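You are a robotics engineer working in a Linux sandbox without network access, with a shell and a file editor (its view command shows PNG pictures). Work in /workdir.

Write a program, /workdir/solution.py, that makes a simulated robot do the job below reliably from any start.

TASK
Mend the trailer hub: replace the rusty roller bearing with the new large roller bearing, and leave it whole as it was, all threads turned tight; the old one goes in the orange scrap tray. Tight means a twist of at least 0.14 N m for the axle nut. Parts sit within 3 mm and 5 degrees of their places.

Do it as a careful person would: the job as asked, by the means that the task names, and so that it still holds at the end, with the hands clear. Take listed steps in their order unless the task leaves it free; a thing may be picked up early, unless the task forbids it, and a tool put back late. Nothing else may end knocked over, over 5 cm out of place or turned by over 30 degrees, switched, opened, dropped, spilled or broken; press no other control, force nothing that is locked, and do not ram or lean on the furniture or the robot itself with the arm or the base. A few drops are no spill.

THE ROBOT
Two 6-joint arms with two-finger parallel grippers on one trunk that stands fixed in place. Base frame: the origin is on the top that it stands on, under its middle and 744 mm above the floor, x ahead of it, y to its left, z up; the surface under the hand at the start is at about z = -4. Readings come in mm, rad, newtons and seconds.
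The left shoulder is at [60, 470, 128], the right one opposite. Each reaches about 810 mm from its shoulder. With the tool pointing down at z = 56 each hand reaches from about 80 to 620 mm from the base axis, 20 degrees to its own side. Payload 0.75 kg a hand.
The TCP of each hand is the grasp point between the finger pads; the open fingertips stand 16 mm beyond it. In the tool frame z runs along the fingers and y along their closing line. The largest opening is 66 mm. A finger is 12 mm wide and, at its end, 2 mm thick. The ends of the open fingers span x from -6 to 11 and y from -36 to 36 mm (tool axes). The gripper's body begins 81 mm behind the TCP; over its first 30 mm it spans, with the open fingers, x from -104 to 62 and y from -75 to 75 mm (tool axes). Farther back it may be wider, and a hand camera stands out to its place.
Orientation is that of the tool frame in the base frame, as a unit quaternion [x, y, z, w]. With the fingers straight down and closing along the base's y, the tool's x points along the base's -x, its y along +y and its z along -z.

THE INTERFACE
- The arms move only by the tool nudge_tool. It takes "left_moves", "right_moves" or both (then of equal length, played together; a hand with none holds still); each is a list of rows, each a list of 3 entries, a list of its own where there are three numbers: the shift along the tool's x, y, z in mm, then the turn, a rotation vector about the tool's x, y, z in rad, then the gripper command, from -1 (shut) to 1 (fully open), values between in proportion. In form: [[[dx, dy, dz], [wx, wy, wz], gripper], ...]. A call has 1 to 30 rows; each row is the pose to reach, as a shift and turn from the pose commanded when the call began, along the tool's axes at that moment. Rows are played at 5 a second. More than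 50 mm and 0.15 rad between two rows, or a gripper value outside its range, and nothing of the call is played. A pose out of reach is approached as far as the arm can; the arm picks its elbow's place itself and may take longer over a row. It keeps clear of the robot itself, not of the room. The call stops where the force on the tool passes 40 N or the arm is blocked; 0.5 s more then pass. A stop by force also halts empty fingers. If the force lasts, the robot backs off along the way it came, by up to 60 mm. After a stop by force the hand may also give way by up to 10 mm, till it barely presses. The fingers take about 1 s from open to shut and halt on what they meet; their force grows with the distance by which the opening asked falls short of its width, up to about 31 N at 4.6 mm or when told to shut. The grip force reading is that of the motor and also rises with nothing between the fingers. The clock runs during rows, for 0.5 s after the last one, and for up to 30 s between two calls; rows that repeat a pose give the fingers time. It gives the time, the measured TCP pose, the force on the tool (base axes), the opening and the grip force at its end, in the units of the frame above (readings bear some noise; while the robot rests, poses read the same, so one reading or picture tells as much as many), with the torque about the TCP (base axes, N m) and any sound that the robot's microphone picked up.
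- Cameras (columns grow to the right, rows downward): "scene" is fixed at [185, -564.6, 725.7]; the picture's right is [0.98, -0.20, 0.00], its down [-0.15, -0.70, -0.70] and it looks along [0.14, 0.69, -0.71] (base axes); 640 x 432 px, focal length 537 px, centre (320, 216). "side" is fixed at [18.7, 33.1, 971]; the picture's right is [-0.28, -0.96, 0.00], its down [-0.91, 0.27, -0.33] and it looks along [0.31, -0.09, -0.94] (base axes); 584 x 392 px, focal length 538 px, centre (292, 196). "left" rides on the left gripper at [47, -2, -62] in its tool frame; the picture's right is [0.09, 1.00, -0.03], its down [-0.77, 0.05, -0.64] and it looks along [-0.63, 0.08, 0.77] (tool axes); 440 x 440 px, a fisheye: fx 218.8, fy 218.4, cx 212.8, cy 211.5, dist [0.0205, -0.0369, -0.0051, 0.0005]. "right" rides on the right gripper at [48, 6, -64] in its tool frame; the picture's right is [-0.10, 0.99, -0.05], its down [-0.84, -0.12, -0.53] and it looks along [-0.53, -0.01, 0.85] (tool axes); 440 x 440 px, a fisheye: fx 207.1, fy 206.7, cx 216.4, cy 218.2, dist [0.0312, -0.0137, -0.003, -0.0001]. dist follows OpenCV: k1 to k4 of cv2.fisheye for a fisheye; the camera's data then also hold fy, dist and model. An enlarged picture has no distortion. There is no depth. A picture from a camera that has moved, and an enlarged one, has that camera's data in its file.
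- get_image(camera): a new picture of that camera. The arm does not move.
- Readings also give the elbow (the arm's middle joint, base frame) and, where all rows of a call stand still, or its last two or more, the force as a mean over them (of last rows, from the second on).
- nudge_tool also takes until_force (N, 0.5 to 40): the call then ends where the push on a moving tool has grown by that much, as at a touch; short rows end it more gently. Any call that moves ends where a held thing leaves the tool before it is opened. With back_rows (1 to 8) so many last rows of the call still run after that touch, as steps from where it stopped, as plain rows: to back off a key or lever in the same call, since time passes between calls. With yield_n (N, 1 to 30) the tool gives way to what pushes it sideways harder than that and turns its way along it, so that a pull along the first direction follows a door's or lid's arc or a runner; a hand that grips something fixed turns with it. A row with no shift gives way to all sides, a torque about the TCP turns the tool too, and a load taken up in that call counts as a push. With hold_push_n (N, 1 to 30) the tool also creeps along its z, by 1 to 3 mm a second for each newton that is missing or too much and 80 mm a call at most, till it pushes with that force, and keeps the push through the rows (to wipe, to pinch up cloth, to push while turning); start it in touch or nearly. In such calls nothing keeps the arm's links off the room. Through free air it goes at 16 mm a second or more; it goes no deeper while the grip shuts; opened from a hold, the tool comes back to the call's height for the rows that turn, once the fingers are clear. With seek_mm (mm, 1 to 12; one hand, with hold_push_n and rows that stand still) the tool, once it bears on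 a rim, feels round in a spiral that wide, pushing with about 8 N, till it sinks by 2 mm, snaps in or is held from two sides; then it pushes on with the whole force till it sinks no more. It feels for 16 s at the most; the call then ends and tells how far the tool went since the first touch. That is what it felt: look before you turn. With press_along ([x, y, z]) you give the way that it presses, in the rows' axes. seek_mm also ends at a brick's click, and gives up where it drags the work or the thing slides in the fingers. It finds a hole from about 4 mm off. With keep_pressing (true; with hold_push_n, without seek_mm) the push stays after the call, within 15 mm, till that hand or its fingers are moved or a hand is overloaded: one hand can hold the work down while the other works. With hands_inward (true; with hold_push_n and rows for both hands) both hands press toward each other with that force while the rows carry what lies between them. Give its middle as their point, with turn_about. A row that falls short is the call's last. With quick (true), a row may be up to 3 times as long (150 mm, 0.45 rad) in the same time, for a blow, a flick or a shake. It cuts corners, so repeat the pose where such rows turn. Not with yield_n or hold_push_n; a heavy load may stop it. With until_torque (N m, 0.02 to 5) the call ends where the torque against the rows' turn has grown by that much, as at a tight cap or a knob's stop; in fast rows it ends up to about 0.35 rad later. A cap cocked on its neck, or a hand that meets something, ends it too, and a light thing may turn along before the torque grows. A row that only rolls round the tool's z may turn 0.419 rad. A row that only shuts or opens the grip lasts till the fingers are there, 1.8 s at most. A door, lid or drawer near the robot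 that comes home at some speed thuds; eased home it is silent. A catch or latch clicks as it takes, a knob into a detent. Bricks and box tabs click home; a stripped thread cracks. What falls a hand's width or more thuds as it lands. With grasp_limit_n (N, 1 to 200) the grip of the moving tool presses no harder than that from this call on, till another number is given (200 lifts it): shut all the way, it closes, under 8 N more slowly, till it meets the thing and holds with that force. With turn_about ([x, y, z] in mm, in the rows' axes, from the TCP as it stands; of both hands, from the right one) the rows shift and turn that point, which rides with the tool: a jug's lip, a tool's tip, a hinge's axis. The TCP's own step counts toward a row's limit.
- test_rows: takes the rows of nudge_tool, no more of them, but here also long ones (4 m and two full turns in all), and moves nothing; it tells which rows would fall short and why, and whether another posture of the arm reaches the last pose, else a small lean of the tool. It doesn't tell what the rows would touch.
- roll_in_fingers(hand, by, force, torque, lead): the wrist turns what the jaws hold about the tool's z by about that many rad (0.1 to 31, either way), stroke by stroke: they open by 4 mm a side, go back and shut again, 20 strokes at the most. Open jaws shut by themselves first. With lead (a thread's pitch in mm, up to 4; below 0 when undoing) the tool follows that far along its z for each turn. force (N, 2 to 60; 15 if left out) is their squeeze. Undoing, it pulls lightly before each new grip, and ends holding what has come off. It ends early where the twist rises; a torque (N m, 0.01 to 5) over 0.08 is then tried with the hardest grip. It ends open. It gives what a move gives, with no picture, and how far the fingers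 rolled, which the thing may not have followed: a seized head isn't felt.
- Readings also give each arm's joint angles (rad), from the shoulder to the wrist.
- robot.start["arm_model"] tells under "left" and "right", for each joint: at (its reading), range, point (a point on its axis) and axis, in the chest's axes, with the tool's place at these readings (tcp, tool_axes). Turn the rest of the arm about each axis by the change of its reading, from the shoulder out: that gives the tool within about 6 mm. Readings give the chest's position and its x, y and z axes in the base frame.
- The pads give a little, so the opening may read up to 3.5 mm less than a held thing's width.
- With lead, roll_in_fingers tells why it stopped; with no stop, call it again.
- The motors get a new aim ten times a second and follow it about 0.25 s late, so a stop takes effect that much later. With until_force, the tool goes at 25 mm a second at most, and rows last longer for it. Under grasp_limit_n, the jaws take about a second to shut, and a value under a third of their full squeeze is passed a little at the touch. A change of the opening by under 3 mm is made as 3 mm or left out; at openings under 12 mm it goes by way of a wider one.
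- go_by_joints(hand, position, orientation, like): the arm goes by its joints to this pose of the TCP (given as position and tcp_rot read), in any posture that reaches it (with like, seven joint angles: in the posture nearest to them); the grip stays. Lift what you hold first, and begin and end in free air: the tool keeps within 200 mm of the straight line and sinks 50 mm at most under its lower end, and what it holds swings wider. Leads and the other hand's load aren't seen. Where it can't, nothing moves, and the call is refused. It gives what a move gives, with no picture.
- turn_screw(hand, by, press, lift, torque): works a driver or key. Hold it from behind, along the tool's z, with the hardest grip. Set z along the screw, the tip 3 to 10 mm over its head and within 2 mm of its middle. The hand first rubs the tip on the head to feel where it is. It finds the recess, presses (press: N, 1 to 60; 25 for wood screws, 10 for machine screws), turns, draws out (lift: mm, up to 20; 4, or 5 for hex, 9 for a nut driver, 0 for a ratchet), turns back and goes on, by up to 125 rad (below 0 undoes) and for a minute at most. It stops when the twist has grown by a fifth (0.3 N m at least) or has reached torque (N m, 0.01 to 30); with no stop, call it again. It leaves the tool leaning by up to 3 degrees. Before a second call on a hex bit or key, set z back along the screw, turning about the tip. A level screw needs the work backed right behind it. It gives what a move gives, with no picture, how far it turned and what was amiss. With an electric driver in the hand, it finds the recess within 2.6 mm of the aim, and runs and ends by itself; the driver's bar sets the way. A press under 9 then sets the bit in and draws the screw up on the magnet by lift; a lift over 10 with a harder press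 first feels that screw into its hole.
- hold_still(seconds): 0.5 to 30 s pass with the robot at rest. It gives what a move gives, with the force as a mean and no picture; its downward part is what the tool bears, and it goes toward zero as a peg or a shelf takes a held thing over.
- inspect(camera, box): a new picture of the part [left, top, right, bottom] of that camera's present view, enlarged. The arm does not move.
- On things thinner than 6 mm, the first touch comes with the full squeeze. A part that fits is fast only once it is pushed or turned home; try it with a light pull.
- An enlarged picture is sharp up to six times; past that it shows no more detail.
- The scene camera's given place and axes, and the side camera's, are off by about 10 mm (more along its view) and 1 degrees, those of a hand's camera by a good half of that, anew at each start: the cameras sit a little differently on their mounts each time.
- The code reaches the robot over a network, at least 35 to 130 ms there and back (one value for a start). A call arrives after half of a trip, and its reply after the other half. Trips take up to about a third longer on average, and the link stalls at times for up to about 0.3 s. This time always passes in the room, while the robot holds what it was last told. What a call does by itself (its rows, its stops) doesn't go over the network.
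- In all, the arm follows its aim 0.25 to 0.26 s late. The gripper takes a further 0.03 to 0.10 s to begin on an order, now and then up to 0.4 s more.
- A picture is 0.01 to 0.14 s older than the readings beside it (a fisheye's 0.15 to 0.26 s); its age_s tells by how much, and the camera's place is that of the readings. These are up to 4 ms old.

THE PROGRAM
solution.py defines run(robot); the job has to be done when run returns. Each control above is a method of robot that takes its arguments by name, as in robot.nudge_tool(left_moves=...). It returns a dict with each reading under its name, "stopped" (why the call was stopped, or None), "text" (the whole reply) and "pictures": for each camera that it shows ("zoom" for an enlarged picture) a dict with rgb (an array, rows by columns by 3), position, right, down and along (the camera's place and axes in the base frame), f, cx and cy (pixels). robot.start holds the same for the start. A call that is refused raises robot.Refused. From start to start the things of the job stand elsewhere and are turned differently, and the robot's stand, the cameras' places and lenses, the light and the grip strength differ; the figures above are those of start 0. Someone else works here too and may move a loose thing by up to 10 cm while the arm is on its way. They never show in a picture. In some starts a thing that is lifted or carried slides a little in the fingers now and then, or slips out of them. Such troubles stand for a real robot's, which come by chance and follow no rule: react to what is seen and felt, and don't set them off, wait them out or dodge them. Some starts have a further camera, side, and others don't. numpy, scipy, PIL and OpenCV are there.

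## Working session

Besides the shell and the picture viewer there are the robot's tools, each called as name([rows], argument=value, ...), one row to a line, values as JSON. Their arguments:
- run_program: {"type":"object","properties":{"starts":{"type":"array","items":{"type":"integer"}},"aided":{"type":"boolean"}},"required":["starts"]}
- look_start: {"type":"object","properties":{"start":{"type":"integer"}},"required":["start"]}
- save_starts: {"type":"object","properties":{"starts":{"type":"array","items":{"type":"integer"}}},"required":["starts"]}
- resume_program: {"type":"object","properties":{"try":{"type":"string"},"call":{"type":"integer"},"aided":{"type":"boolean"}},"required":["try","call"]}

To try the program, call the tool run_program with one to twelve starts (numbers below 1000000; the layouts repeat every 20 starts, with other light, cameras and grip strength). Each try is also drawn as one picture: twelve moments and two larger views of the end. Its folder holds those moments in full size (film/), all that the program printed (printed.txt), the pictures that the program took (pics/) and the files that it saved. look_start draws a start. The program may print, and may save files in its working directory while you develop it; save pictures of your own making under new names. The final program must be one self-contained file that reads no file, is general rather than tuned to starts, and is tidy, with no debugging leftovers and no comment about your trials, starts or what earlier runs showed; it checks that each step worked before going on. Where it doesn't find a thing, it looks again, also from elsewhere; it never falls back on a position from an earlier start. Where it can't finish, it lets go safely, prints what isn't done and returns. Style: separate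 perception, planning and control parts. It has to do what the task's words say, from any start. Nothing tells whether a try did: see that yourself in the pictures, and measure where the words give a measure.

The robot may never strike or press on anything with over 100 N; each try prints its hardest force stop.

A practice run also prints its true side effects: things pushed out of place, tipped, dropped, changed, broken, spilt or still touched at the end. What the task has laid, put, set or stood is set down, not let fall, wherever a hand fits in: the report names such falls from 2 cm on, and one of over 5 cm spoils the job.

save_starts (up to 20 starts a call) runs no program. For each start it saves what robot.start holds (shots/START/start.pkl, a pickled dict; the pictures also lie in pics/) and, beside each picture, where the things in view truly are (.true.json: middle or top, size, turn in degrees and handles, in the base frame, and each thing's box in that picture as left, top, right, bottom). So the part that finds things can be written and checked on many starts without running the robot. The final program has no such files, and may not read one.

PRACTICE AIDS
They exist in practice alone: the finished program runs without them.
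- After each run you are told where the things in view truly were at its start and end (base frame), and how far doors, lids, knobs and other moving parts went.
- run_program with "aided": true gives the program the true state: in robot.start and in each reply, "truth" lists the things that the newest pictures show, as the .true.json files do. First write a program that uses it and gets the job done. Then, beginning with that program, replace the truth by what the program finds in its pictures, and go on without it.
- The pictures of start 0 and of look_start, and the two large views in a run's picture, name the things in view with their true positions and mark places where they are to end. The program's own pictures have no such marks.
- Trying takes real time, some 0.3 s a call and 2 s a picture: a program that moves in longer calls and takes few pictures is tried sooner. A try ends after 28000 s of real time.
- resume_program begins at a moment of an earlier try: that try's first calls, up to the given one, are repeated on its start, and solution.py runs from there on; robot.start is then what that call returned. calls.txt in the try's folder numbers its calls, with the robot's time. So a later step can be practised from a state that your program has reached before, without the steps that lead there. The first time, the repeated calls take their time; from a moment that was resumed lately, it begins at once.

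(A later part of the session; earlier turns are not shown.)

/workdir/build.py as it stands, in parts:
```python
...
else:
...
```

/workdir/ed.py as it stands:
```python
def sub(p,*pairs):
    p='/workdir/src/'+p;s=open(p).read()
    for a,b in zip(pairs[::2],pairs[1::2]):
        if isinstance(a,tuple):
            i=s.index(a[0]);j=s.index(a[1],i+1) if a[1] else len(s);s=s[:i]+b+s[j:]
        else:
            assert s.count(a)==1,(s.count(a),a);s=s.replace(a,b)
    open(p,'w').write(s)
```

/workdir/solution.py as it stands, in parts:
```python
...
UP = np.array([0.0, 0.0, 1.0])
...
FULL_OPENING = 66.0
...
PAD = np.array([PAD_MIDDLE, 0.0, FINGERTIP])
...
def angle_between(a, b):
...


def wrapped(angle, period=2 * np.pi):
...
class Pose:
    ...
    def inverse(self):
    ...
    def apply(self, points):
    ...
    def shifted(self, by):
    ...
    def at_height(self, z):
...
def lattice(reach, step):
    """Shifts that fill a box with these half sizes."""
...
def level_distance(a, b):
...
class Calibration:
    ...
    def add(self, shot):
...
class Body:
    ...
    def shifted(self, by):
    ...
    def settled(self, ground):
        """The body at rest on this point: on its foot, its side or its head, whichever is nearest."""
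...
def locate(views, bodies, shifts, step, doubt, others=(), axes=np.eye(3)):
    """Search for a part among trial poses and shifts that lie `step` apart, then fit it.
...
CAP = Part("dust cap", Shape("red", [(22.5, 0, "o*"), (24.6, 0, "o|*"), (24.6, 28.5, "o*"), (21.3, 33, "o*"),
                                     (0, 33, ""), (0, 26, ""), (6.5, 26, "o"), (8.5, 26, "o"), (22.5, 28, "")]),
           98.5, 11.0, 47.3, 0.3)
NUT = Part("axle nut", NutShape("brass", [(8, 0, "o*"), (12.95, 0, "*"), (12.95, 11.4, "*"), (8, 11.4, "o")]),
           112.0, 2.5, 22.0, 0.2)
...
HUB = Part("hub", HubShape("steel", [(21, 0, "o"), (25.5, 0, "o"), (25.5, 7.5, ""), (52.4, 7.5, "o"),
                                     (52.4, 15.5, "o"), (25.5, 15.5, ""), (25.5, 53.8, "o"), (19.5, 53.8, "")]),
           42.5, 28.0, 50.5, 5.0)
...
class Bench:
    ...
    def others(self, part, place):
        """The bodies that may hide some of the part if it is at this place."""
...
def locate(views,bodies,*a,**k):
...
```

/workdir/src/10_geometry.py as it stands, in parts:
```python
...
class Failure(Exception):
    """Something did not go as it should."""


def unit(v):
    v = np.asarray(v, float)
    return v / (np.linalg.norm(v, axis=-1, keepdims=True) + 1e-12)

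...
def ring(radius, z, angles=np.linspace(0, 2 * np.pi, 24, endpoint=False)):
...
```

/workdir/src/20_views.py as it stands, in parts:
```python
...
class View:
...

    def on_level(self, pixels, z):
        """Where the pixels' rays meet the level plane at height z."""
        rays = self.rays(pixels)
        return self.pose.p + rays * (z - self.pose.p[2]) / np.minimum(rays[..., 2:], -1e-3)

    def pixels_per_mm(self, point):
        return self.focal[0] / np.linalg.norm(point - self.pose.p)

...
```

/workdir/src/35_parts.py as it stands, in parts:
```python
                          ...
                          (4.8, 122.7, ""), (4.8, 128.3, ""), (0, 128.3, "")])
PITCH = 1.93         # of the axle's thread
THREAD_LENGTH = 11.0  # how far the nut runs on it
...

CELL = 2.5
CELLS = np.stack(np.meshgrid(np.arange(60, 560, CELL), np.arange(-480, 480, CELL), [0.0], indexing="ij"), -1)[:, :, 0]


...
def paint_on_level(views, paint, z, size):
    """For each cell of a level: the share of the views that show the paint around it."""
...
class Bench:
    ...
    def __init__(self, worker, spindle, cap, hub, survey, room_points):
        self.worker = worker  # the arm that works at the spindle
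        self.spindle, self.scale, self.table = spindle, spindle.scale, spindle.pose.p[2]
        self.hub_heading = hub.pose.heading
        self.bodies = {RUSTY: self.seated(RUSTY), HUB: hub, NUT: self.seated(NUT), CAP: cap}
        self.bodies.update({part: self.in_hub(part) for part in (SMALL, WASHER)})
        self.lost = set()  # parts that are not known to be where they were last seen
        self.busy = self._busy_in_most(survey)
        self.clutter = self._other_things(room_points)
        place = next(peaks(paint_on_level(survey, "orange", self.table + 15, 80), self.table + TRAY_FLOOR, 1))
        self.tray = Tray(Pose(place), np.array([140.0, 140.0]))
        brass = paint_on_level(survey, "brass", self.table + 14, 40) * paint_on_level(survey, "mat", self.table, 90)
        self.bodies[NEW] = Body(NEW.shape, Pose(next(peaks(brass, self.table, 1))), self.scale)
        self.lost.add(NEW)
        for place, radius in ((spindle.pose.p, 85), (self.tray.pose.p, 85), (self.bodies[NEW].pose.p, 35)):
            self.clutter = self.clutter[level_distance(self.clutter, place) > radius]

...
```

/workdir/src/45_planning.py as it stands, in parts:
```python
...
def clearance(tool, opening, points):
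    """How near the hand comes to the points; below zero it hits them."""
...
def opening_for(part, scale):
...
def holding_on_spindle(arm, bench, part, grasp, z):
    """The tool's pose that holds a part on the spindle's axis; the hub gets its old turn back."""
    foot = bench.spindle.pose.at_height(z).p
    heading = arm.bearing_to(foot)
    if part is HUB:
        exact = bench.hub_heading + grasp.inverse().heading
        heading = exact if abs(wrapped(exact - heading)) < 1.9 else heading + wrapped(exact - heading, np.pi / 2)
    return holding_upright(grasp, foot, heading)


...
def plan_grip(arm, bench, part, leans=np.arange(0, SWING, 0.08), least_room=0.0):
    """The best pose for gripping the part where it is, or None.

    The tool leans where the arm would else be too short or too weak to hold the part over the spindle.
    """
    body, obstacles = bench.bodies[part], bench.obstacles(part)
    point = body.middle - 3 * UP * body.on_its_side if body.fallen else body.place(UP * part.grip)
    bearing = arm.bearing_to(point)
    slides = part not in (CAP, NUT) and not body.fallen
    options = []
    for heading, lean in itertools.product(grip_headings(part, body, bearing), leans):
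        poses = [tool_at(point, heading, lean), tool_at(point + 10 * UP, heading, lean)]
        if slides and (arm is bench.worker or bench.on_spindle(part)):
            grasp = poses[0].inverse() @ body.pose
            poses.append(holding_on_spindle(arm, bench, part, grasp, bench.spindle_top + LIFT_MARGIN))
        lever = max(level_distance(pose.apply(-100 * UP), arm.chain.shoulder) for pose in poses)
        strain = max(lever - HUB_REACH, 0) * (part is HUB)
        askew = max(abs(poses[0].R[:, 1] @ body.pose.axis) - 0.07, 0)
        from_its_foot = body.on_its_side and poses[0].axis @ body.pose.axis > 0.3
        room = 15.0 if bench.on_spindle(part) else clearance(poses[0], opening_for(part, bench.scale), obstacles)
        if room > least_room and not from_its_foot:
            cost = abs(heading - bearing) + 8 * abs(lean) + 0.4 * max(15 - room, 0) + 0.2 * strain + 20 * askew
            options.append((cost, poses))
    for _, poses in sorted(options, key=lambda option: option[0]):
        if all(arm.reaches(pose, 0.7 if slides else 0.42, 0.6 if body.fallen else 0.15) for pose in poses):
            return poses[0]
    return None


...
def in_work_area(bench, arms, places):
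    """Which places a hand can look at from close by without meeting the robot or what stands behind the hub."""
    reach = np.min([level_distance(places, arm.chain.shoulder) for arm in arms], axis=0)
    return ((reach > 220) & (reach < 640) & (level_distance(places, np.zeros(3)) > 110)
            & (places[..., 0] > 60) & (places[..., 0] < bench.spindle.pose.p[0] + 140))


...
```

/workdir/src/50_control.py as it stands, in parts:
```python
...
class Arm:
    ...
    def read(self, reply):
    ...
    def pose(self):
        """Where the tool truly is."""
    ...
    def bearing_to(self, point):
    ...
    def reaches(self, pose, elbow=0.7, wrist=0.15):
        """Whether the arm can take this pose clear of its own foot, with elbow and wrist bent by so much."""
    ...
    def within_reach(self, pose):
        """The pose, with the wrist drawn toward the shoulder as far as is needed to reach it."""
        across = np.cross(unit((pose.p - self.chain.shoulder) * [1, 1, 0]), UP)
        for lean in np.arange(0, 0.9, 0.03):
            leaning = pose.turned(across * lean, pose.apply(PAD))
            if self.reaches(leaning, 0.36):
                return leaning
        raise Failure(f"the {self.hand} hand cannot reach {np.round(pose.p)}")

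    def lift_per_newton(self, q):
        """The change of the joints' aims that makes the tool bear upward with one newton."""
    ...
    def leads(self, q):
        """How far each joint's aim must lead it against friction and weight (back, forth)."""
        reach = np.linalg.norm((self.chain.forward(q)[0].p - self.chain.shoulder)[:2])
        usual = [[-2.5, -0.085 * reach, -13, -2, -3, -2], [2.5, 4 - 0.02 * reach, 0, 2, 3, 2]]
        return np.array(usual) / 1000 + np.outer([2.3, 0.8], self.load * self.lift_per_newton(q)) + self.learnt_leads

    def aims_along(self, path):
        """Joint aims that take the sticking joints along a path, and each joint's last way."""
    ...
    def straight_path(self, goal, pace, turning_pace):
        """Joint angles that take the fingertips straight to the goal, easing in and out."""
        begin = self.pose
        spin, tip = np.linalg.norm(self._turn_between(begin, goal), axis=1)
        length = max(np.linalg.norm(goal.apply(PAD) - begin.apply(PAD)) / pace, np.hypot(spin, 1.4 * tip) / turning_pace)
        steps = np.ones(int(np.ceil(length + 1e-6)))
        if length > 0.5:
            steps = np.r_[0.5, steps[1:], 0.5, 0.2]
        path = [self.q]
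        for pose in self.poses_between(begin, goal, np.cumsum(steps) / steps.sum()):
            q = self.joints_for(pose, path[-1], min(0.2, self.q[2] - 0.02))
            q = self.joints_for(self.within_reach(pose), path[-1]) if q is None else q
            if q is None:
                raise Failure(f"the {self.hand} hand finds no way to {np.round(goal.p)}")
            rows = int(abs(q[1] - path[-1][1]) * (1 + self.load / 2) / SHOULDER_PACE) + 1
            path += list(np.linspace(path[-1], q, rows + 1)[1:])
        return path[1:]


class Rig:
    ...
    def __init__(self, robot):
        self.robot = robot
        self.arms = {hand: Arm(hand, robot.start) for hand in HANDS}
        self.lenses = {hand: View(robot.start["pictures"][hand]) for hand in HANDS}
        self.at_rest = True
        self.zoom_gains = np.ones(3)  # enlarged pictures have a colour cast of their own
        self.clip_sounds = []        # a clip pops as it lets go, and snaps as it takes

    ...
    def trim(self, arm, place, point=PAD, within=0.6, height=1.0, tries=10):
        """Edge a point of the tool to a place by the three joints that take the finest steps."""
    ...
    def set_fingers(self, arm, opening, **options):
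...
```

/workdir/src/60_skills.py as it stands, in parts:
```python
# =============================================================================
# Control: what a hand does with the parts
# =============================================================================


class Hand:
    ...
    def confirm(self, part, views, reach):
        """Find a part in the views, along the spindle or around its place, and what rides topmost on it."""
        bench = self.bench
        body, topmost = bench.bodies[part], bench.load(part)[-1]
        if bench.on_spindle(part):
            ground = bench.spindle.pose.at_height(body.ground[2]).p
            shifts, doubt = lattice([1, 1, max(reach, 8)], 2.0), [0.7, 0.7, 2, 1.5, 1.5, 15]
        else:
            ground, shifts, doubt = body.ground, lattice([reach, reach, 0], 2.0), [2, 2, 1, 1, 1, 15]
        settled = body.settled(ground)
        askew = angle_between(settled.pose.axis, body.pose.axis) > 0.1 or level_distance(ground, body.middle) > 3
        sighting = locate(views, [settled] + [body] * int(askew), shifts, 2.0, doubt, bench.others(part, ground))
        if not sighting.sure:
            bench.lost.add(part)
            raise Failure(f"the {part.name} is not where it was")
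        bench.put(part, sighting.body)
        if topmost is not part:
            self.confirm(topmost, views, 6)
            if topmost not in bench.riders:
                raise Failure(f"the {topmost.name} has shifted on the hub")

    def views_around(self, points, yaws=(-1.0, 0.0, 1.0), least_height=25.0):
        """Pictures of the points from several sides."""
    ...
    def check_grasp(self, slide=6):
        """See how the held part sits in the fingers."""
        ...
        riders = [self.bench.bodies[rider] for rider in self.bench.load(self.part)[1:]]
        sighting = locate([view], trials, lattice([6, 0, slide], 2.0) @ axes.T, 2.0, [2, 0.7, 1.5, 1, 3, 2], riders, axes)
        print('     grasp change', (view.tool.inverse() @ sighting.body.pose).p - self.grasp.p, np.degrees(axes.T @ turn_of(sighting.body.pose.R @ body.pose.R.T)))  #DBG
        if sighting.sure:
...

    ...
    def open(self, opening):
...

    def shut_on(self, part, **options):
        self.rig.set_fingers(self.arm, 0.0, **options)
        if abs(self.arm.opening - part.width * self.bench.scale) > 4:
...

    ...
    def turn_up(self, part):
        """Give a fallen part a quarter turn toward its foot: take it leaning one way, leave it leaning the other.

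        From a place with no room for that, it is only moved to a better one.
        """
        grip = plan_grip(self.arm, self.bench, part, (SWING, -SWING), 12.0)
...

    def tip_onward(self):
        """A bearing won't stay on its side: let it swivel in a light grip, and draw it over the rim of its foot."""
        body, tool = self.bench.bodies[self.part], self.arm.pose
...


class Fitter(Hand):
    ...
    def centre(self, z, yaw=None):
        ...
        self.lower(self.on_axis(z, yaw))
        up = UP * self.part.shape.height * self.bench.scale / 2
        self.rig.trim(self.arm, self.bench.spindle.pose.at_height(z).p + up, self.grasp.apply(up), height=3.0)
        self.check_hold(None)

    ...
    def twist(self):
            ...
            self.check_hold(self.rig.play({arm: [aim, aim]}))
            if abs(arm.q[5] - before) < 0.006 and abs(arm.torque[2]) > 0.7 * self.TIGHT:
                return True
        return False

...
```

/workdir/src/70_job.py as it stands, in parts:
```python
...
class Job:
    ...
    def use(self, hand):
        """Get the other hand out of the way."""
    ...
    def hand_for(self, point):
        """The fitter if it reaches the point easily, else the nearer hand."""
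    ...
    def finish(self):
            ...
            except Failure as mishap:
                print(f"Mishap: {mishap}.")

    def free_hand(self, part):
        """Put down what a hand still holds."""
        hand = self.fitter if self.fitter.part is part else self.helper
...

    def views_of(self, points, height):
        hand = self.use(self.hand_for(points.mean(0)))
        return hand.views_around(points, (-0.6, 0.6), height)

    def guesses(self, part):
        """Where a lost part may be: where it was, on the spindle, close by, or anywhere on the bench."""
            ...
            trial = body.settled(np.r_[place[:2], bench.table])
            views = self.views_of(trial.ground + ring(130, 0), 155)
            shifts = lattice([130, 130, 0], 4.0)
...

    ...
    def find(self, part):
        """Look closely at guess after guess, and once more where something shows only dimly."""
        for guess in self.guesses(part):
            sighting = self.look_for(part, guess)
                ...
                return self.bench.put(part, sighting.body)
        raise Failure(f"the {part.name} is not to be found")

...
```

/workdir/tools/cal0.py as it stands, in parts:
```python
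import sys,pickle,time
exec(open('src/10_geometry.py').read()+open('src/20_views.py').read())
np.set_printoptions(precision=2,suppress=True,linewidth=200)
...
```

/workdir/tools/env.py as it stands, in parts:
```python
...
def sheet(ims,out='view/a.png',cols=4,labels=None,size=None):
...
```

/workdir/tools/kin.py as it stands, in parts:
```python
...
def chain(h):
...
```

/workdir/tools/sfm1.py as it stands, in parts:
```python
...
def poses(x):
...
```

```bash
cd /workdir && cp -r src src_bak_061 && cat > /tmp/e.py <<'E'
from ed import sub
sub('10_geometry.py',
'''    """Something did not go as it should."""
''','''    """Something did not go as it should."""


class DeadEnd(Failure):
    """Something went wrong that another try won't mend."""
''')
sub('45_planning.py',"(places[..., 0] > 60) &","(places[..., 0] > 0) &")
sub('50_control.py',"self.reaches(leaning, 0.36)","self.reaches(leaning, 0.5)",
 "min(0.2, self.q[2] - 0.02)","min(0.3, self.q[2] - 0.02)")
sub('60_skills.py',"def shut_on(self, part, **options):\n        self.rig.set_fingers(self.arm, 0.0, **options)",
 "def shut_on(self, part):\n        self.rig.set_fingers(self.arm, 0.0)",
 """0.7 * self.TIGHT:
""","""0.7 * self.TIGHT:
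                print(f"The axle nut holds against {abs(arm.torque[2]):.2f} N m.")
""")
sub('70_job.py',
'''                print(f"Mishap: {mishap}.")
''','''                print(f"Mishap: {mishap}.")
                if isinstance(mishap, DeadEnd):
                    return
''',
'''    def views_of(self, points, height):
        hand = self.use(self.hand_for(points.mean(0)))
        return hand.views_around(points, (-0.6, 0.6), height)
''','''    def views_of(self, points, height, yaw=0.6):
        hand = self.use(self.hand_for(points.mean(0)))
        return hand.views_around(points, (-yaw, yaw), height)
''',
"def guesses(self, part):","def guesses(self, part, yaw):",
"ring(130, 0), 155)","ring(130, 0), 155, yaw)",
"for guess in self.guesses(part):","for guess in itertools.chain(self.guesses(part, 0.6), self.guesses(part, 1.3)):",
'raise Failure(f"the {part.name} is not to be found")','raise DeadEnd(f"the {part.name} is not to be found")')
E
PYTHONPATH=. python3 /tmp/e.py && python3 build.py final && awk 'length>115{print FILENAME": "FNR": "length}' src/*.py; awk '{if(length>100)n++}END{print n" lines > 100"}' solution.py; python3 - <<'E'
import ast,re,collections
s=open('/workdir/solution.py').read();t=ast.parse(s)
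names=set()
for n in ast.walk(t):
    if isinstance(n,(ast.FunctionDef,ast.ClassDef)): names.add(n.name)
    if isinstance(n,ast.Name) and isinstance(n.ctx,ast.Store): names.add(n.id)
    if isinstance(n,ast.Attribute) and isinstance(n.ctx,ast.Store): names.add(n.attr)
    if isinstance(n,ast.alias): names.add((n.asname or n.name).split('.')[0])
    if isinstance(n,ast.arg): names.add(n.arg)
loads=collections.Counter([n.id for n in ast.walk(t) if isinstance(n,ast.Name) and isinstance(n.ctx,ast.Load)]+[n.attr for n in ast.walk(t) if isinstance(n,ast.Attribute) and isinstance(n.ctx,ast.Load)])
print([n for n in names if not loads[n]])
for f in ast.walk(t):
    if isinstance(f,ast.FunctionDef):
        used={n.id for n in ast.walk(f) if isinstance(n,ast.Name) and isinstance(n.ctx,ast.Load)}
        own={a.arg for a in f.args.args}|{n.id for n in ast.walk(f) if isinstance(n,ast.Name) and isinstance(n.ctx,ast.Store)}
        u=own-used-{'_','self'}
        if u: print(f.name,u)
E
```

```text
98462 bytes
src/35_parts.py: 47: 118
src/35_parts.py: 115: 160
src/35_parts.py: 164: 116
src/50_control.py: 93: 117
src/50_control.py: 144: 121
src/60_skills.py: 116: 122
src/60_skills.py: 117: 169
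src/60_skills.py: 215: 116
src/70_job.py: 154: 120
108 lines > 100
['_', '__matmul__', '__post_init__', 'on_level', 'run']
```

View /workdir/start0/pics/000_scene.png

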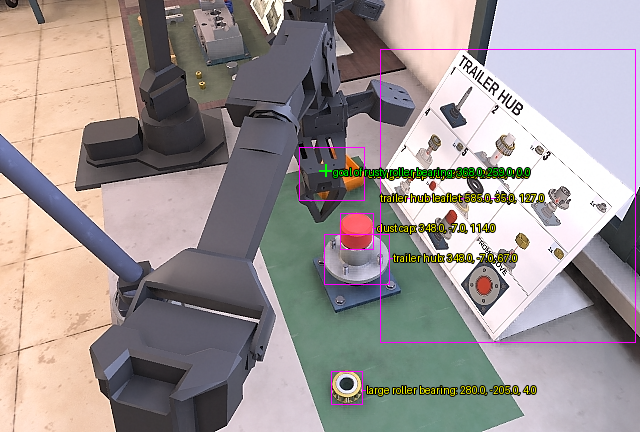

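```bash
cd /workdir && cat > /tmp/e.py <<'E'
from ed import sub
sub('20_views.py',("    def on_level(self, pixels, z):","    def pixels_per_mm"),"")
sub('35_parts.py',
'''CELL = 2.5
CELLS = np.stack(np.meshgrid(np.arange(60, 560, CELL), np.arange(-480, 480, CELL), [0.0], indexing="ij"), -1)[:, :, 0]
''','''CELL = 2.5  # of the map of the bench
CELLS = np.array([[(x, y, 0.0) for y in np.arange(-480, 480, CELL)] for x in np.arange(60, 560, CELL)])
''',
"PITCH = 1.93         # of","PITCH = 1.93          # of",
'''        brass = paint_on_level(survey, "brass", self.table + 14, 40) * paint_on_level(survey, "mat", self.table, 90)
''','''        brass = paint_on_level(survey, "brass", self.table + 14, 40)
        brass *= paint_on_level(survey, "mat", self.table, 90)
''')
sub('50_control.py',
'''        return np.array(usual) / 1000 + np.outer([2.3, 0.8], self.load * self.lift_per_newton(q)) + self.learnt_leads
''','''        for_the_load = np.outer([2.3, 0.8], self.load * self.lift_per_newton(q))
        return np.array(usual) / 1000 + for_the_load + self.learnt_leads
''',
'''        length = max(np.linalg.norm(goal.apply(PAD) - begin.apply(PAD)) / pace, np.hypot(spin, 1.4 * tip) / turning_pace)
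''','''        distance = np.linalg.norm(goal.apply(PAD) - begin.apply(PAD))
        length = max(distance / pace, np.hypot(spin, 1.4 * tip) / turning_pace)
''',
"self.clip_sounds = []        # a","self.clip_sounds = []         # a",
"# =============================================================================\n\n\nSTIFFNESS","# =============================================================================\n\nSTIFFNESS")
sub('60_skills.py',
'''        sighting = locate([view], trials, lattice([6, 0, slide], 2.0) @ axes.T, 2.0, [2, 0.7, 1.5, 1, 3, 2], riders, axes)
''','''        shifts = lattice([6, 0, slide], 2.0) @ axes.T
        sighting = locate([view], trials, shifts, 2.0, [2, 0.7, 1.5, 1, 3, 2], riders, axes)
''',
'''        up = UP * self.part.shape.height * self.bench.scale / 2
        self.rig.trim(self.arm, self.bench.spindle.pose.at_height(z).p + up, self.grasp.apply(up), height=3.0)
''','''        half = self.part.shape.height * self.bench.scale / 2
        middle = self.bench.spindle.pose.at_height(z + half).p
        self.rig.trim(self.arm, middle, self.grasp.apply(half * UP), height=3.0)
''',
'''        """A bearing won't stay on its side: let it swivel in a light grip, and draw it over the rim of its foot."""''',
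'''        """A bearing won't stay on its side: let it swivel in a light grip, and draw it over its rim."""''',
'''        """Give a fallen part a quarter turn toward its foot: take it leaning one way, leave it leaning the other.

        From a place with no room for that, it is only moved to a better one.
''','''        """Give a fallen part a quarter turn toward its foot.

        The hand takes it leaning one way and leaves it leaning the other. From a place
        with no room for that, it is only moved to a better one.
''')
E
PYTHONPATH=. python3 /tmp/e.py && python3 build.py final && awk 'length>112{print FNR": "$0}' solution.py; grep -n -E "DBG|DEV|checkpoint|print\(" solution.py; python3 -c "
import solution as s, numpy as np
C=np.stack(np.meshgrid(np.arange(60, 560, 2.5), np.arange(-480, 480, 2.5), [0.0], indexing='ij'), -1)[:, :, 0]
print(np.array_equal(C,s.CELLS))"
```

```text
98386 bytes
1048:         heading = exact if abs(wrapped(exact - heading)) < 1.9 else heading + wrapped(exact - heading, np.pi / 2)
1085:         room = 15.0 if bench.on_spindle(part) else clearance(poses[0], opening_for(part, bench.scale), obstacles)
1143:     """The pose with this lean that sets the held part down, if it can be, where the tool may lean either way."""
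1154:                 cost = 3 * rank + 3 * abs(heading - arm.pose.heading) - sum(max(own, 0) for own in rooms.values())
1188:         if clearance(pose.shifted(-15 * UP), 0.0, obstacles) > 5 and clearance(pose, FULL_OPENING, obstacles) > 15:
1395:         plans = {arm: arm.aims_along(arm.straight_path(goal, pace, turning_pace)) for arm, goal in goals.items()}
1577:         askew = angle_between(settled.pose.axis, body.pose.axis) > 0.1 or level_distance(ground, body.middle) > 3
1578:         sighting = locate(views, [settled] + [body] * int(askew), shifts, 2.0, doubt, bench.others(part, ground))
1784:             yaw = start + wrapped(body.pose.heading - self.arm.bearing_to(body.middle) - start, NUT.shape.PERIOD)
2018:         for place in sorted([body.middle, *SEARCH_PLACES], key=lambda place: level_distance(place, body.middle)):
2057:         if self.hand_for(self.bench.bodies[part].ground) is not hand and not plan_grip(hand.arm, self.bench, part, [0]):
1849:                print(f"The axle nut holds against {abs(arm.torque[2]):.2f} N m.")
1994:                print(f"Mishap: {mishap}.")
2136:        print(f"Nothing is done: {mishap}.")
2141:    print(f"Not done: {'; '.join(undone)}." if undone else "The hub is mended.")
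True
```

```bash
cd /workdir && cat > /tmp/e.py <<'E'
from ed import sub
sub('45_planning.py',
'''        exact = bench.hub_heading + grasp.inverse().heading
        heading = exact if abs(wrapped(exact - heading)) < 1.9 else heading + wrapped(exact - heading, np.pi / 2)
''','''        yaw = wrapped(bench.hub_heading + grasp.inverse().heading - heading)
        heading += yaw if abs(yaw) < 1.9 else wrapped(yaw, HUB.shape.PERIOD)
''',
'''    slides = part not in (CAP, NUT) and not body.fallen
''','''    opening = opening_for(part, bench.scale)
    slides = part not in (CAP, NUT) and not body.fallen
''',
"clearance(poses[0], opening_for(part, bench.scale), obstacles)","clearance(poses[0], opening, obstacles)",
'"""The pose with this lean that sets the held part down, if it can be, where the tool may lean either way."""',
'"""The pose with this lean that sets the held part down, best where the tool may lean either way."""',
'''                cost = 3 * rank + 3 * abs(heading - arm.pose.heading) - sum(max(own, 0) for own in rooms.values())
''','''                all_room = sum(max(own, 0) for own in rooms.values())
                cost = 3 * rank + 3 * abs(heading - arm.pose.heading) - all_room
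''',
'''        if clearance(pose.shifted(-15 * UP), 0.0, obstacles) > 5 and clearance(pose, FULL_OPENING, obstacles) > 15:
''','''        room_below = clearance(pose.shifted(-15 * UP), 0.0, obstacles)
        if room_below > 5 and clearance(pose, FULL_OPENING, obstacles) > 15:
''')
sub('50_control.py',
'''        plans = {arm: arm.aims_along(arm.straight_path(goal, pace, turning_pace)) for arm, goal in goals.items()}
''','''        plans = {arm: arm.aims_along(arm.straight_path(goal, pace, turning_pace))
                 for arm, goal in goals.items()}
''')
sub('60_skills.py',
'''        askew = angle_between(settled.pose.axis, body.pose.axis) > 0.1 or level_distance(ground, body.middle) > 3
        sighting = locate(views, [settled] + [body] * int(askew), shifts, 2.0, doubt, bench.others(part, ground))
''','''        if angle_between(trials[0].pose.axis, body.pose.axis) > 0.1 or level_distance(ground, body.middle) > 3:
            trials.append(body)
        sighting = locate(views, trials, shifts, 2.0, doubt, bench.others(part, ground))
''',
"        settled = body.settled(ground)\n","        trials = [body.settled(ground)]\n",
'''            yaw = start + wrapped(body.pose.heading - self.arm.bearing_to(body.middle) - start, NUT.shape.PERIOD)
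''','''            on_flats = body.pose.heading - self.arm.bearing_to(body.middle)
            yaw = start + wrapped(on_flats - start, NUT.shape.PERIOD)
''')
sub('70_job.py',
"key=lambda place: level_distance(place, body.middle)):","key=lambda one: level_distance(one, body.middle)):",
'''        if self.hand_for(self.bench.bodies[part].ground) is not hand and not plan_grip(hand.arm, self.bench, part, [0]):
''','''        nearest = self.hand_for(self.bench.bodies[part].ground)
        if nearest is not hand and not plan_grip(hand.arm, self.bench, part, [0]):
''')
E
PYTHONPATH=. python3 /tmp/e.py && python3 build.py final && awk 'length>112{print FNR": "$0}' solution.py; cp solution.py final_062.py
```

```text
98524 bytes
```

run_program(starts=[100,103,107])

```text
start 100: the program ran to its end; ended at 1882 s after 1078 calls; force stops 1, the hardest at 50 N; side effects: none; picture: runs/062_start100/film.png
truly, at the start (base frame, mm): large roller bearing middle [280.0, -205.0, 4.0], turned 168.0 degrees; trailer hub middle [348.0, -7.0, 67.0], turned -84.0 degrees; dust cap middle [348.0, -7.0, 114.0], turned -84.0 degrees; scrap top [368.0, 259.0, 0.0], turned -74.0 degrees; orange scrap tray middle [368.0, 259.0, 10.0], turned -74.0 degrees; trailer hub leaflet middle [585.0, 34.0, 127.0], turned -82.0 degrees; orange blade fuse middle [319.0, -362.0, 19.0], turned -135.0 degrees; green blade fuse middle [349.0, -392.0, 19.0], turned -135.0 degrees; green blade fuse middle [278.0, -404.0, 19.0], turned -135.0 degrees; orange blade fuse middle [379.0, -421.0, 19.0], turned -135.0 degrees; yellow blade fuse middle [307.0, -434.0, 19.0], turned -135.0 degrees; fuse stand middle [343.0, -428.0, 5.0], turned -135.0 degrees; blue blade fuse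 middle [409.0, -451.0, 19.0], turned -135.0 degrees; red blade fuse middle [337.0, -463.0, 19.0], turned -135.0 degrees; yellow blade fuse middle [367.0, -493.0, 19.0], turned -135.0 degrees
truly, at the end (base frame, mm): large roller bearing middle [348.0, -8.0, 43.0], turned -149.0 degrees; trailer hub middle [348.0, -8.0, 67.0], turned -83.0 degrees; small roller bearing middle [347.0, -7.0, 97.0], turned -92.0 degrees; axle washer middle [372.0, 28.0, 70.0], turned 15.0 degrees; axle nut middle [284.0, -123.0, 2.0], turned -54.0 degrees; dust cap middle [368.0, -156.0, 13.0], turned -112.0 degrees; rusty roller bearing middle [368.0, 258.0, 8.0], turned -122.0 degrees; scrap top [369.0, 259.0, 0.0], turned -73.0 degrees; green blade fuse middle [278.0, -404.0, 19.0], turned -135.0 degrees; orange blade fuse middle [319.0, -362.0, 19.0], turned -135.0 degrees; yellow blade fuse middle [307.0, -434.0, 19.0], turned -135.0 degrees; green blade fuse middle [349.0, -392.0, 19.0], turned -135.0 degrees; red blade fuse middle [337.0, -463.0, 19.0], turned -135.0 degrees; orange blade fuse middle [379.0, -421.0, 19.0], turned -135.0 degrees; fuse stand middle [343.0, -428.0, 5.0], turned -135.0 degrees; yellow blade fuse middle [367.0, -493.0, 19.0], turned -135.0 degrees
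Mishap: the hub slipped out of the fingers.
Mishap: the washer is not where it was.
Mishap: the fingers missed the washer.
Mishap: the washer is not where it was.
Mishap: the washer is not where it was.
Mishap: the washer is not where it was.
Mishap: the washer is not where it was.
Mishap: the fingers missed the washer.
Mishap: the washer is not where it was.
Not done: the washer is not fitted; the axle nut is not fitted; the dust cap is not fitted.

start 103: the program ran to its end; ended at 1055 s after 575 calls; force stops 0; side effects: none; picture: runs/062_start103/film.png
truly, at the start (base frame, mm): large roller bearing middle [226.0, -174.0, 7.0], turned -15.0 degrees; trailer hub middle [332.0, -76.0, 71.0], turned -94.0 degrees; dust cap middle [332.0, -76.0, 118.0], turned -94.0 degrees; scrap top [312.0, 167.0, 3.0], turned -109.0 degrees; orange scrap tray middle [312.0, 167.0, 13.0], turned -109.0 degrees; trailer hub leaflet middle [511.0, -171.0, 124.0], turned -88.0 degrees; orange blade fuse middle [295.0, -464.0, 24.0], turned -90.0 degrees; green blade fuse middle [250.0, -464.0, 24.0], turned -90.0 degrees; blue blade fuse middle [339.0, -465.0, 24.0], turned -90.0 degrees; orange blade fuse middle [206.0, -464.0, 24.0], turned -90.0 degrees; fuse stand middle [272.0, -496.0, 9.0], turned -90.0 degrees; red blade fuse middle [294.0, -527.0, 24.0], turned -90.0 degrees; yellow blade fuse middle [250.0, -527.0, 24.0], turned -90.0 degrees; yellow blade fuse middle [339.0, -527.0, 24.0], turned -90.0 degrees; green blade fuse middle [205.0, -527.0, 24.0], turned -90.0 degrees
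truly, at the end (base frame, mm): large roller bearing middle [332.0, -76.0, 47.0], turned -20.0 degrees; trailer hub middle [332.0, -76.0, 71.0], turned -94.0 degrees; dust cap middle [332.0, -76.0, 118.0], turned -106.0 degrees; rusty roller bearing middle [311.0, 167.0, 11.0], turned -94.0 degrees; scrap top [312.0, 167.0, 3.0], turned -109.0 degrees; green blade fuse middle [250.0, -464.0, 24.0], turned -90.0 degrees; orange blade fuse middle [206.0, -464.0, 24.0], turned -90.0 degrees; orange blade fuse middle [295.0, -464.0, 24.0], turned -90.0 degrees; blue blade fuse middle [339.0, -465.0, 24.0], turned -90.0 degrees; yellow blade fuse middle [250.0, -527.0, 24.0], turned -90.0 degrees; fuse stand middle [272.0, -496.0, 9.0], turned -90.0 degrees; green blade fuse middle [205.0, -527.0, 24.0], turned -90.0 degrees; red blade fuse middle [294.0, -527.0, 24.0], turned -90.0 degrees; yellow blade fuse middle [339.0, -527.0, 24.0], turned -90.0 degrees; orange scrap tray middle [312.0, 167.0, 13.0], turned -109.0 degrees; trailer hub leaflet middle [511.0, -171.0, 124.0], turned -88.0 degrees
The axle nut holds against 0.24 N m.
The hub is mended.

start 107: the program ran to its end; ended at 1290 s after 728 calls; force stops 1, the hardest at 40 N; side effects: none; picture: runs/062_start107/film.png
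truly, at the start (base frame, mm): large roller bearing middle [245.0, -210.0, 5.0], turned 31.0 degrees; trailer hub middle [329.0, -68.0, 66.0], turned -88.0 degrees; dust cap middle [329.0, -68.0, 111.0], turned -88.0 degrees; scrap top [300.0, 138.0, 1.0], turned -68.0 degrees; orange scrap tray middle [300.0, 138.0, 12.0], turned -68.0 degrees; trailer hub leaflet middle [530.0, -129.0, 127.0], turned -89.0 degrees; blue blade fuse middle [350.0, -506.0, 21.0], turned -84.0 degrees; orange blade fuse middle [308.0, -510.0, 21.0], turned -84.0 degrees; green blade fuse middle [266.0, -515.0, 21.0], turned -84.0 degrees; orange blade fuse middle [224.0, -520.0, 21.0], turned -84.0 degrees
truly, at the end (base frame, mm): trailer hub middle [330.0, -67.0, 66.0], turned -88.0 degrees; dust cap middle [329.0, -68.0, 111.0], turned -104.0 degrees; rusty roller bearing middle [300.0, 137.0, 9.0], turned 54.0 degrees; scrap top [300.0, 138.0, 1.0], turned -68.0 degrees; green blade fuse middle [266.0, -515.0, 21.0], turned -84.0 degrees; orange blade fuse middle [308.0, -510.0, 21.0], turned -84.0 degrees; orange blade fuse middle [224.0, -520.0, 21.0], turned -84.0 degrees; blue blade fuse middle [350.0, -506.0, 21.0], turned -84.0 degrees; fuse stand middle [290.0, -542.0, 7.0], turned -84.0 degrees; yellow blade fuse middle [273.0, -574.0, 21.0], turned -84.0 degrees; red blade fuse middle [315.0, -570.0, 21.0], turned -84.0 degrees; green blade fuse middle [230.0, -579.0, 21.0], turned -84.0 degrees; yellow blade fuse middle [357.0, -565.0, 21.0], turned -84.0 degrees; orange scrap tray middle [300.0, 138.0, 12.0], turned -68.0 degrees; trailer hub leaflet middle [530.0, -129.0, 127.0], turned -89.0 degrees
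Mishap: the hub slipped out of the fingers.
Mishap: the new bearing slipped out of the fingers.
Mishap: the axle nut is not where it was.
Mishap: the right hand was stopped: stopped in row 7 (right hand): the force on the tool passed its limit at 40 N (the readings are from after the stop); the commanded pose is now the measured one.
The axle nut holds against 0.37 N m.
The hub is mended.
```

View /workdir/runs/062_start100/film.png

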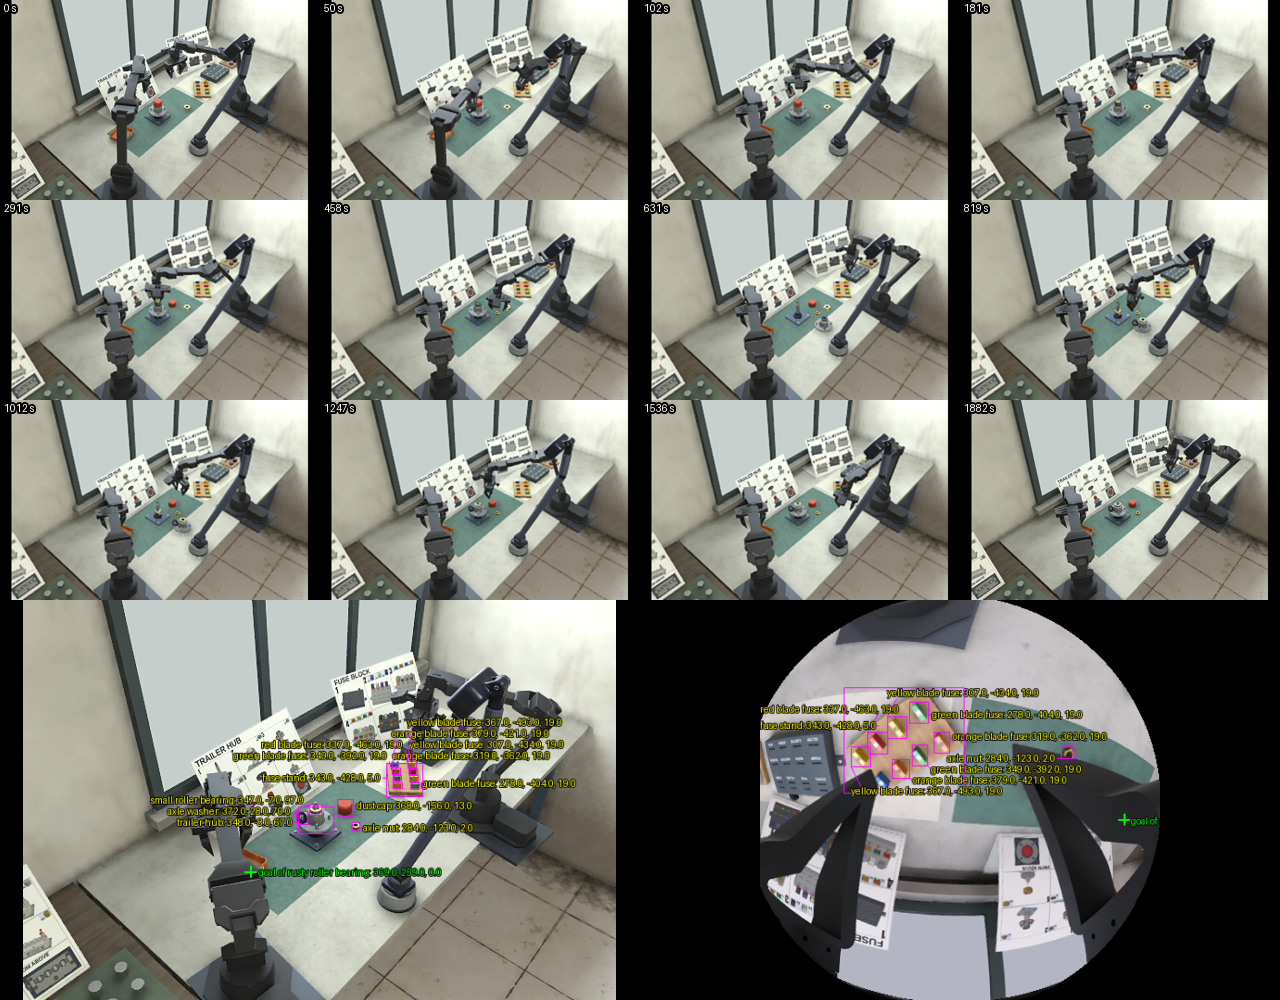

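```bash
cd /workdir && ls runs/062_start100 runs/062_start100/film && ls runs/062_start100/pics | wc -l && ls runs/062_start100/pics | head -8 && head -c 1500 runs/062_start100/calls.txt && cat tools/pics.py
```

```text
runs/062_start100:
calls.txt
film
film.png
pics
printed.txt
solution.py

runs/062_start100/film:
00_0s.png
01_50s.png
02_102s.png
03_181s.png
04_291s.png
05_458s.png
06_631s.png
07_819s.png
08_1012s.png
09_1247s.png
10_1536s.png
11_1882s.png
528
000_left.json
000_left.png
000_right.json
000_right.png
000_scene.json
000_scene.png
000_side.json
000_side.png
1 0.8 s go_by_joints
2 1.7 s go_by_joints
3 6.1 s nudge_tool
4 7.4 s hold_still
5 7.5 s get_image
6 8.2 s get_image
7 13.3 s nudge_tool
8 14.5 s hold_still
9 14.6 s get_image
10 15.3 s get_image
11 19.1 s nudge_tool
12 20.4 s hold_still
13 20.5 s get_image
14 21.1 s get_image
15 25.1 s nudge_tool
16 26.3 s hold_still
17 26.5 s get_image
18 27.1 s get_image
19 32.1 s nudge_tool
20 33.4 s hold_still
21 33.5 s get_image
22 34.2 s get_image
23 39.1 s nudge_tool
24 40.4 s hold_still
25 40.5 s get_image
26 41.2 s get_image
27 44.7 s nudge_tool
28 46.0 s hold_still
29 46.1 s get_image
30 46.8 s get_image
31 50.4 s nudge_tool
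32 51.6 s hold_still
33 51.7 s get_image
34 52.4 s get_image
35 56.9 s nudge_tool
36 58.1 s hold_still
37 58.2 s get_image
38 58.9 s get_image
39 63.3 s nudge_tool
40 64.5 s hold_still
41 64.6 s get_image
42 65.3 s get_image
43 68.9 s nudge_tool
44 70.1 s hold_still
45 70.2 s get_image
46 71.0 s get_image
47 75.5 s nudge_tool
48 76.8 s hold_still
49 76.9 s get_image
50 77.6 s get_image
51 85.3 s nudge_tool
52 91.2 s nudge_tool
53 92.4 s hold_still
54 92.5 s inspect
55 96.4 s nudge_tool
56 97.6 s hold_still
57 97.8 s inspect
58 101.9 s nudge_tool
59 103.1 s hold_still
60 103.2 s inspect
61 105.9 s nudge_tool
62 107.1 s hold_still
63 107.3 s inspect
64 109.9 s nudge_tool
65 111.2 s hold_still
66 111.3 s inspect
67 114.0 s nudge_tool
68 115.2 s hold_still
69 115.3 s inspect
70 129.1 s nudge_tool
71 130.3 s nudge_tool
72 131.6 s hold_still
73 131.7 s inspect
74 134.import sys;sys.path.insert(0,'tools')
from env import *
R=sys.argv[1];fs=[f for n in sys.argv[2].split(',') for f in glob.glob(f'runs/{R}/pics/{int(n):03d}_*.png')]
sheet([cv2.imread(f)[...,::-1] for f in fs],cols=int(sys.argv[3]),labels=[os.path.basename(f) for f in fs],size=int(sys.argv[4]))
```

```bash
cd /workdir && cat > tools/strip.py <<'E'
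import sys;sys.path.insert(0,'tools')
from env import *
R=sys.argv[1];a,b=float(sys.argv[2]),float(sys.argv[3]);step=int(sys.argv[6]) if len(sys.argv)>6 else 1
T={int(l.split()[0]):float(l.split()[1]) for l in open(f'runs/{R}/calls.txt')}
fs=sorted((int(os.path.basename(f).split('_')[0]),f) for f in glob.glob(f'runs/{R}/pics/*.png'))
fs=[(n,f) for n,f in fs if n and a<=T.get(n,0)<=b][::step]
print(len(fs),[n for n,f in fs])
sheet([cv2.imread(f)[...,::-1] for n,f in fs],cols=int(sys.argv[4]),labels=[f'{n} {T[n]:.0f}s' for n,f in fs],size=int(sys.argv[5]))
E
python3 tools/strip.py 062_start100 470 1250 7 200
```

```text
100 [243, 255, 265, 269, 273, 286, 298, 303, 309, 313, 323, 336, 342, 347, 354, 364, 367, 372, 376, 385, 410, 413, 416, 422, 426, 442, 446, 449, 452, 455, 458, 461, 464, 467, 471, 474, 477, 480, 483, 486, 489, 492, 495, 499, 502, 506, 509, 513, 518, 521, 526, 530, 533, 537, 540, 543, 546, 549, 553, 556, 559, 562, 565, 568, 571, 574, 580, 585, 591, 594, 597, 600, 603, 606, 610, 613, 616, 619, 622, 625, 628, 631, 635, 640, 644, 649, 652, 657, 661, 664, 668, 671, 674, 677, 680, 683, 686, 689, 692, 696]
```

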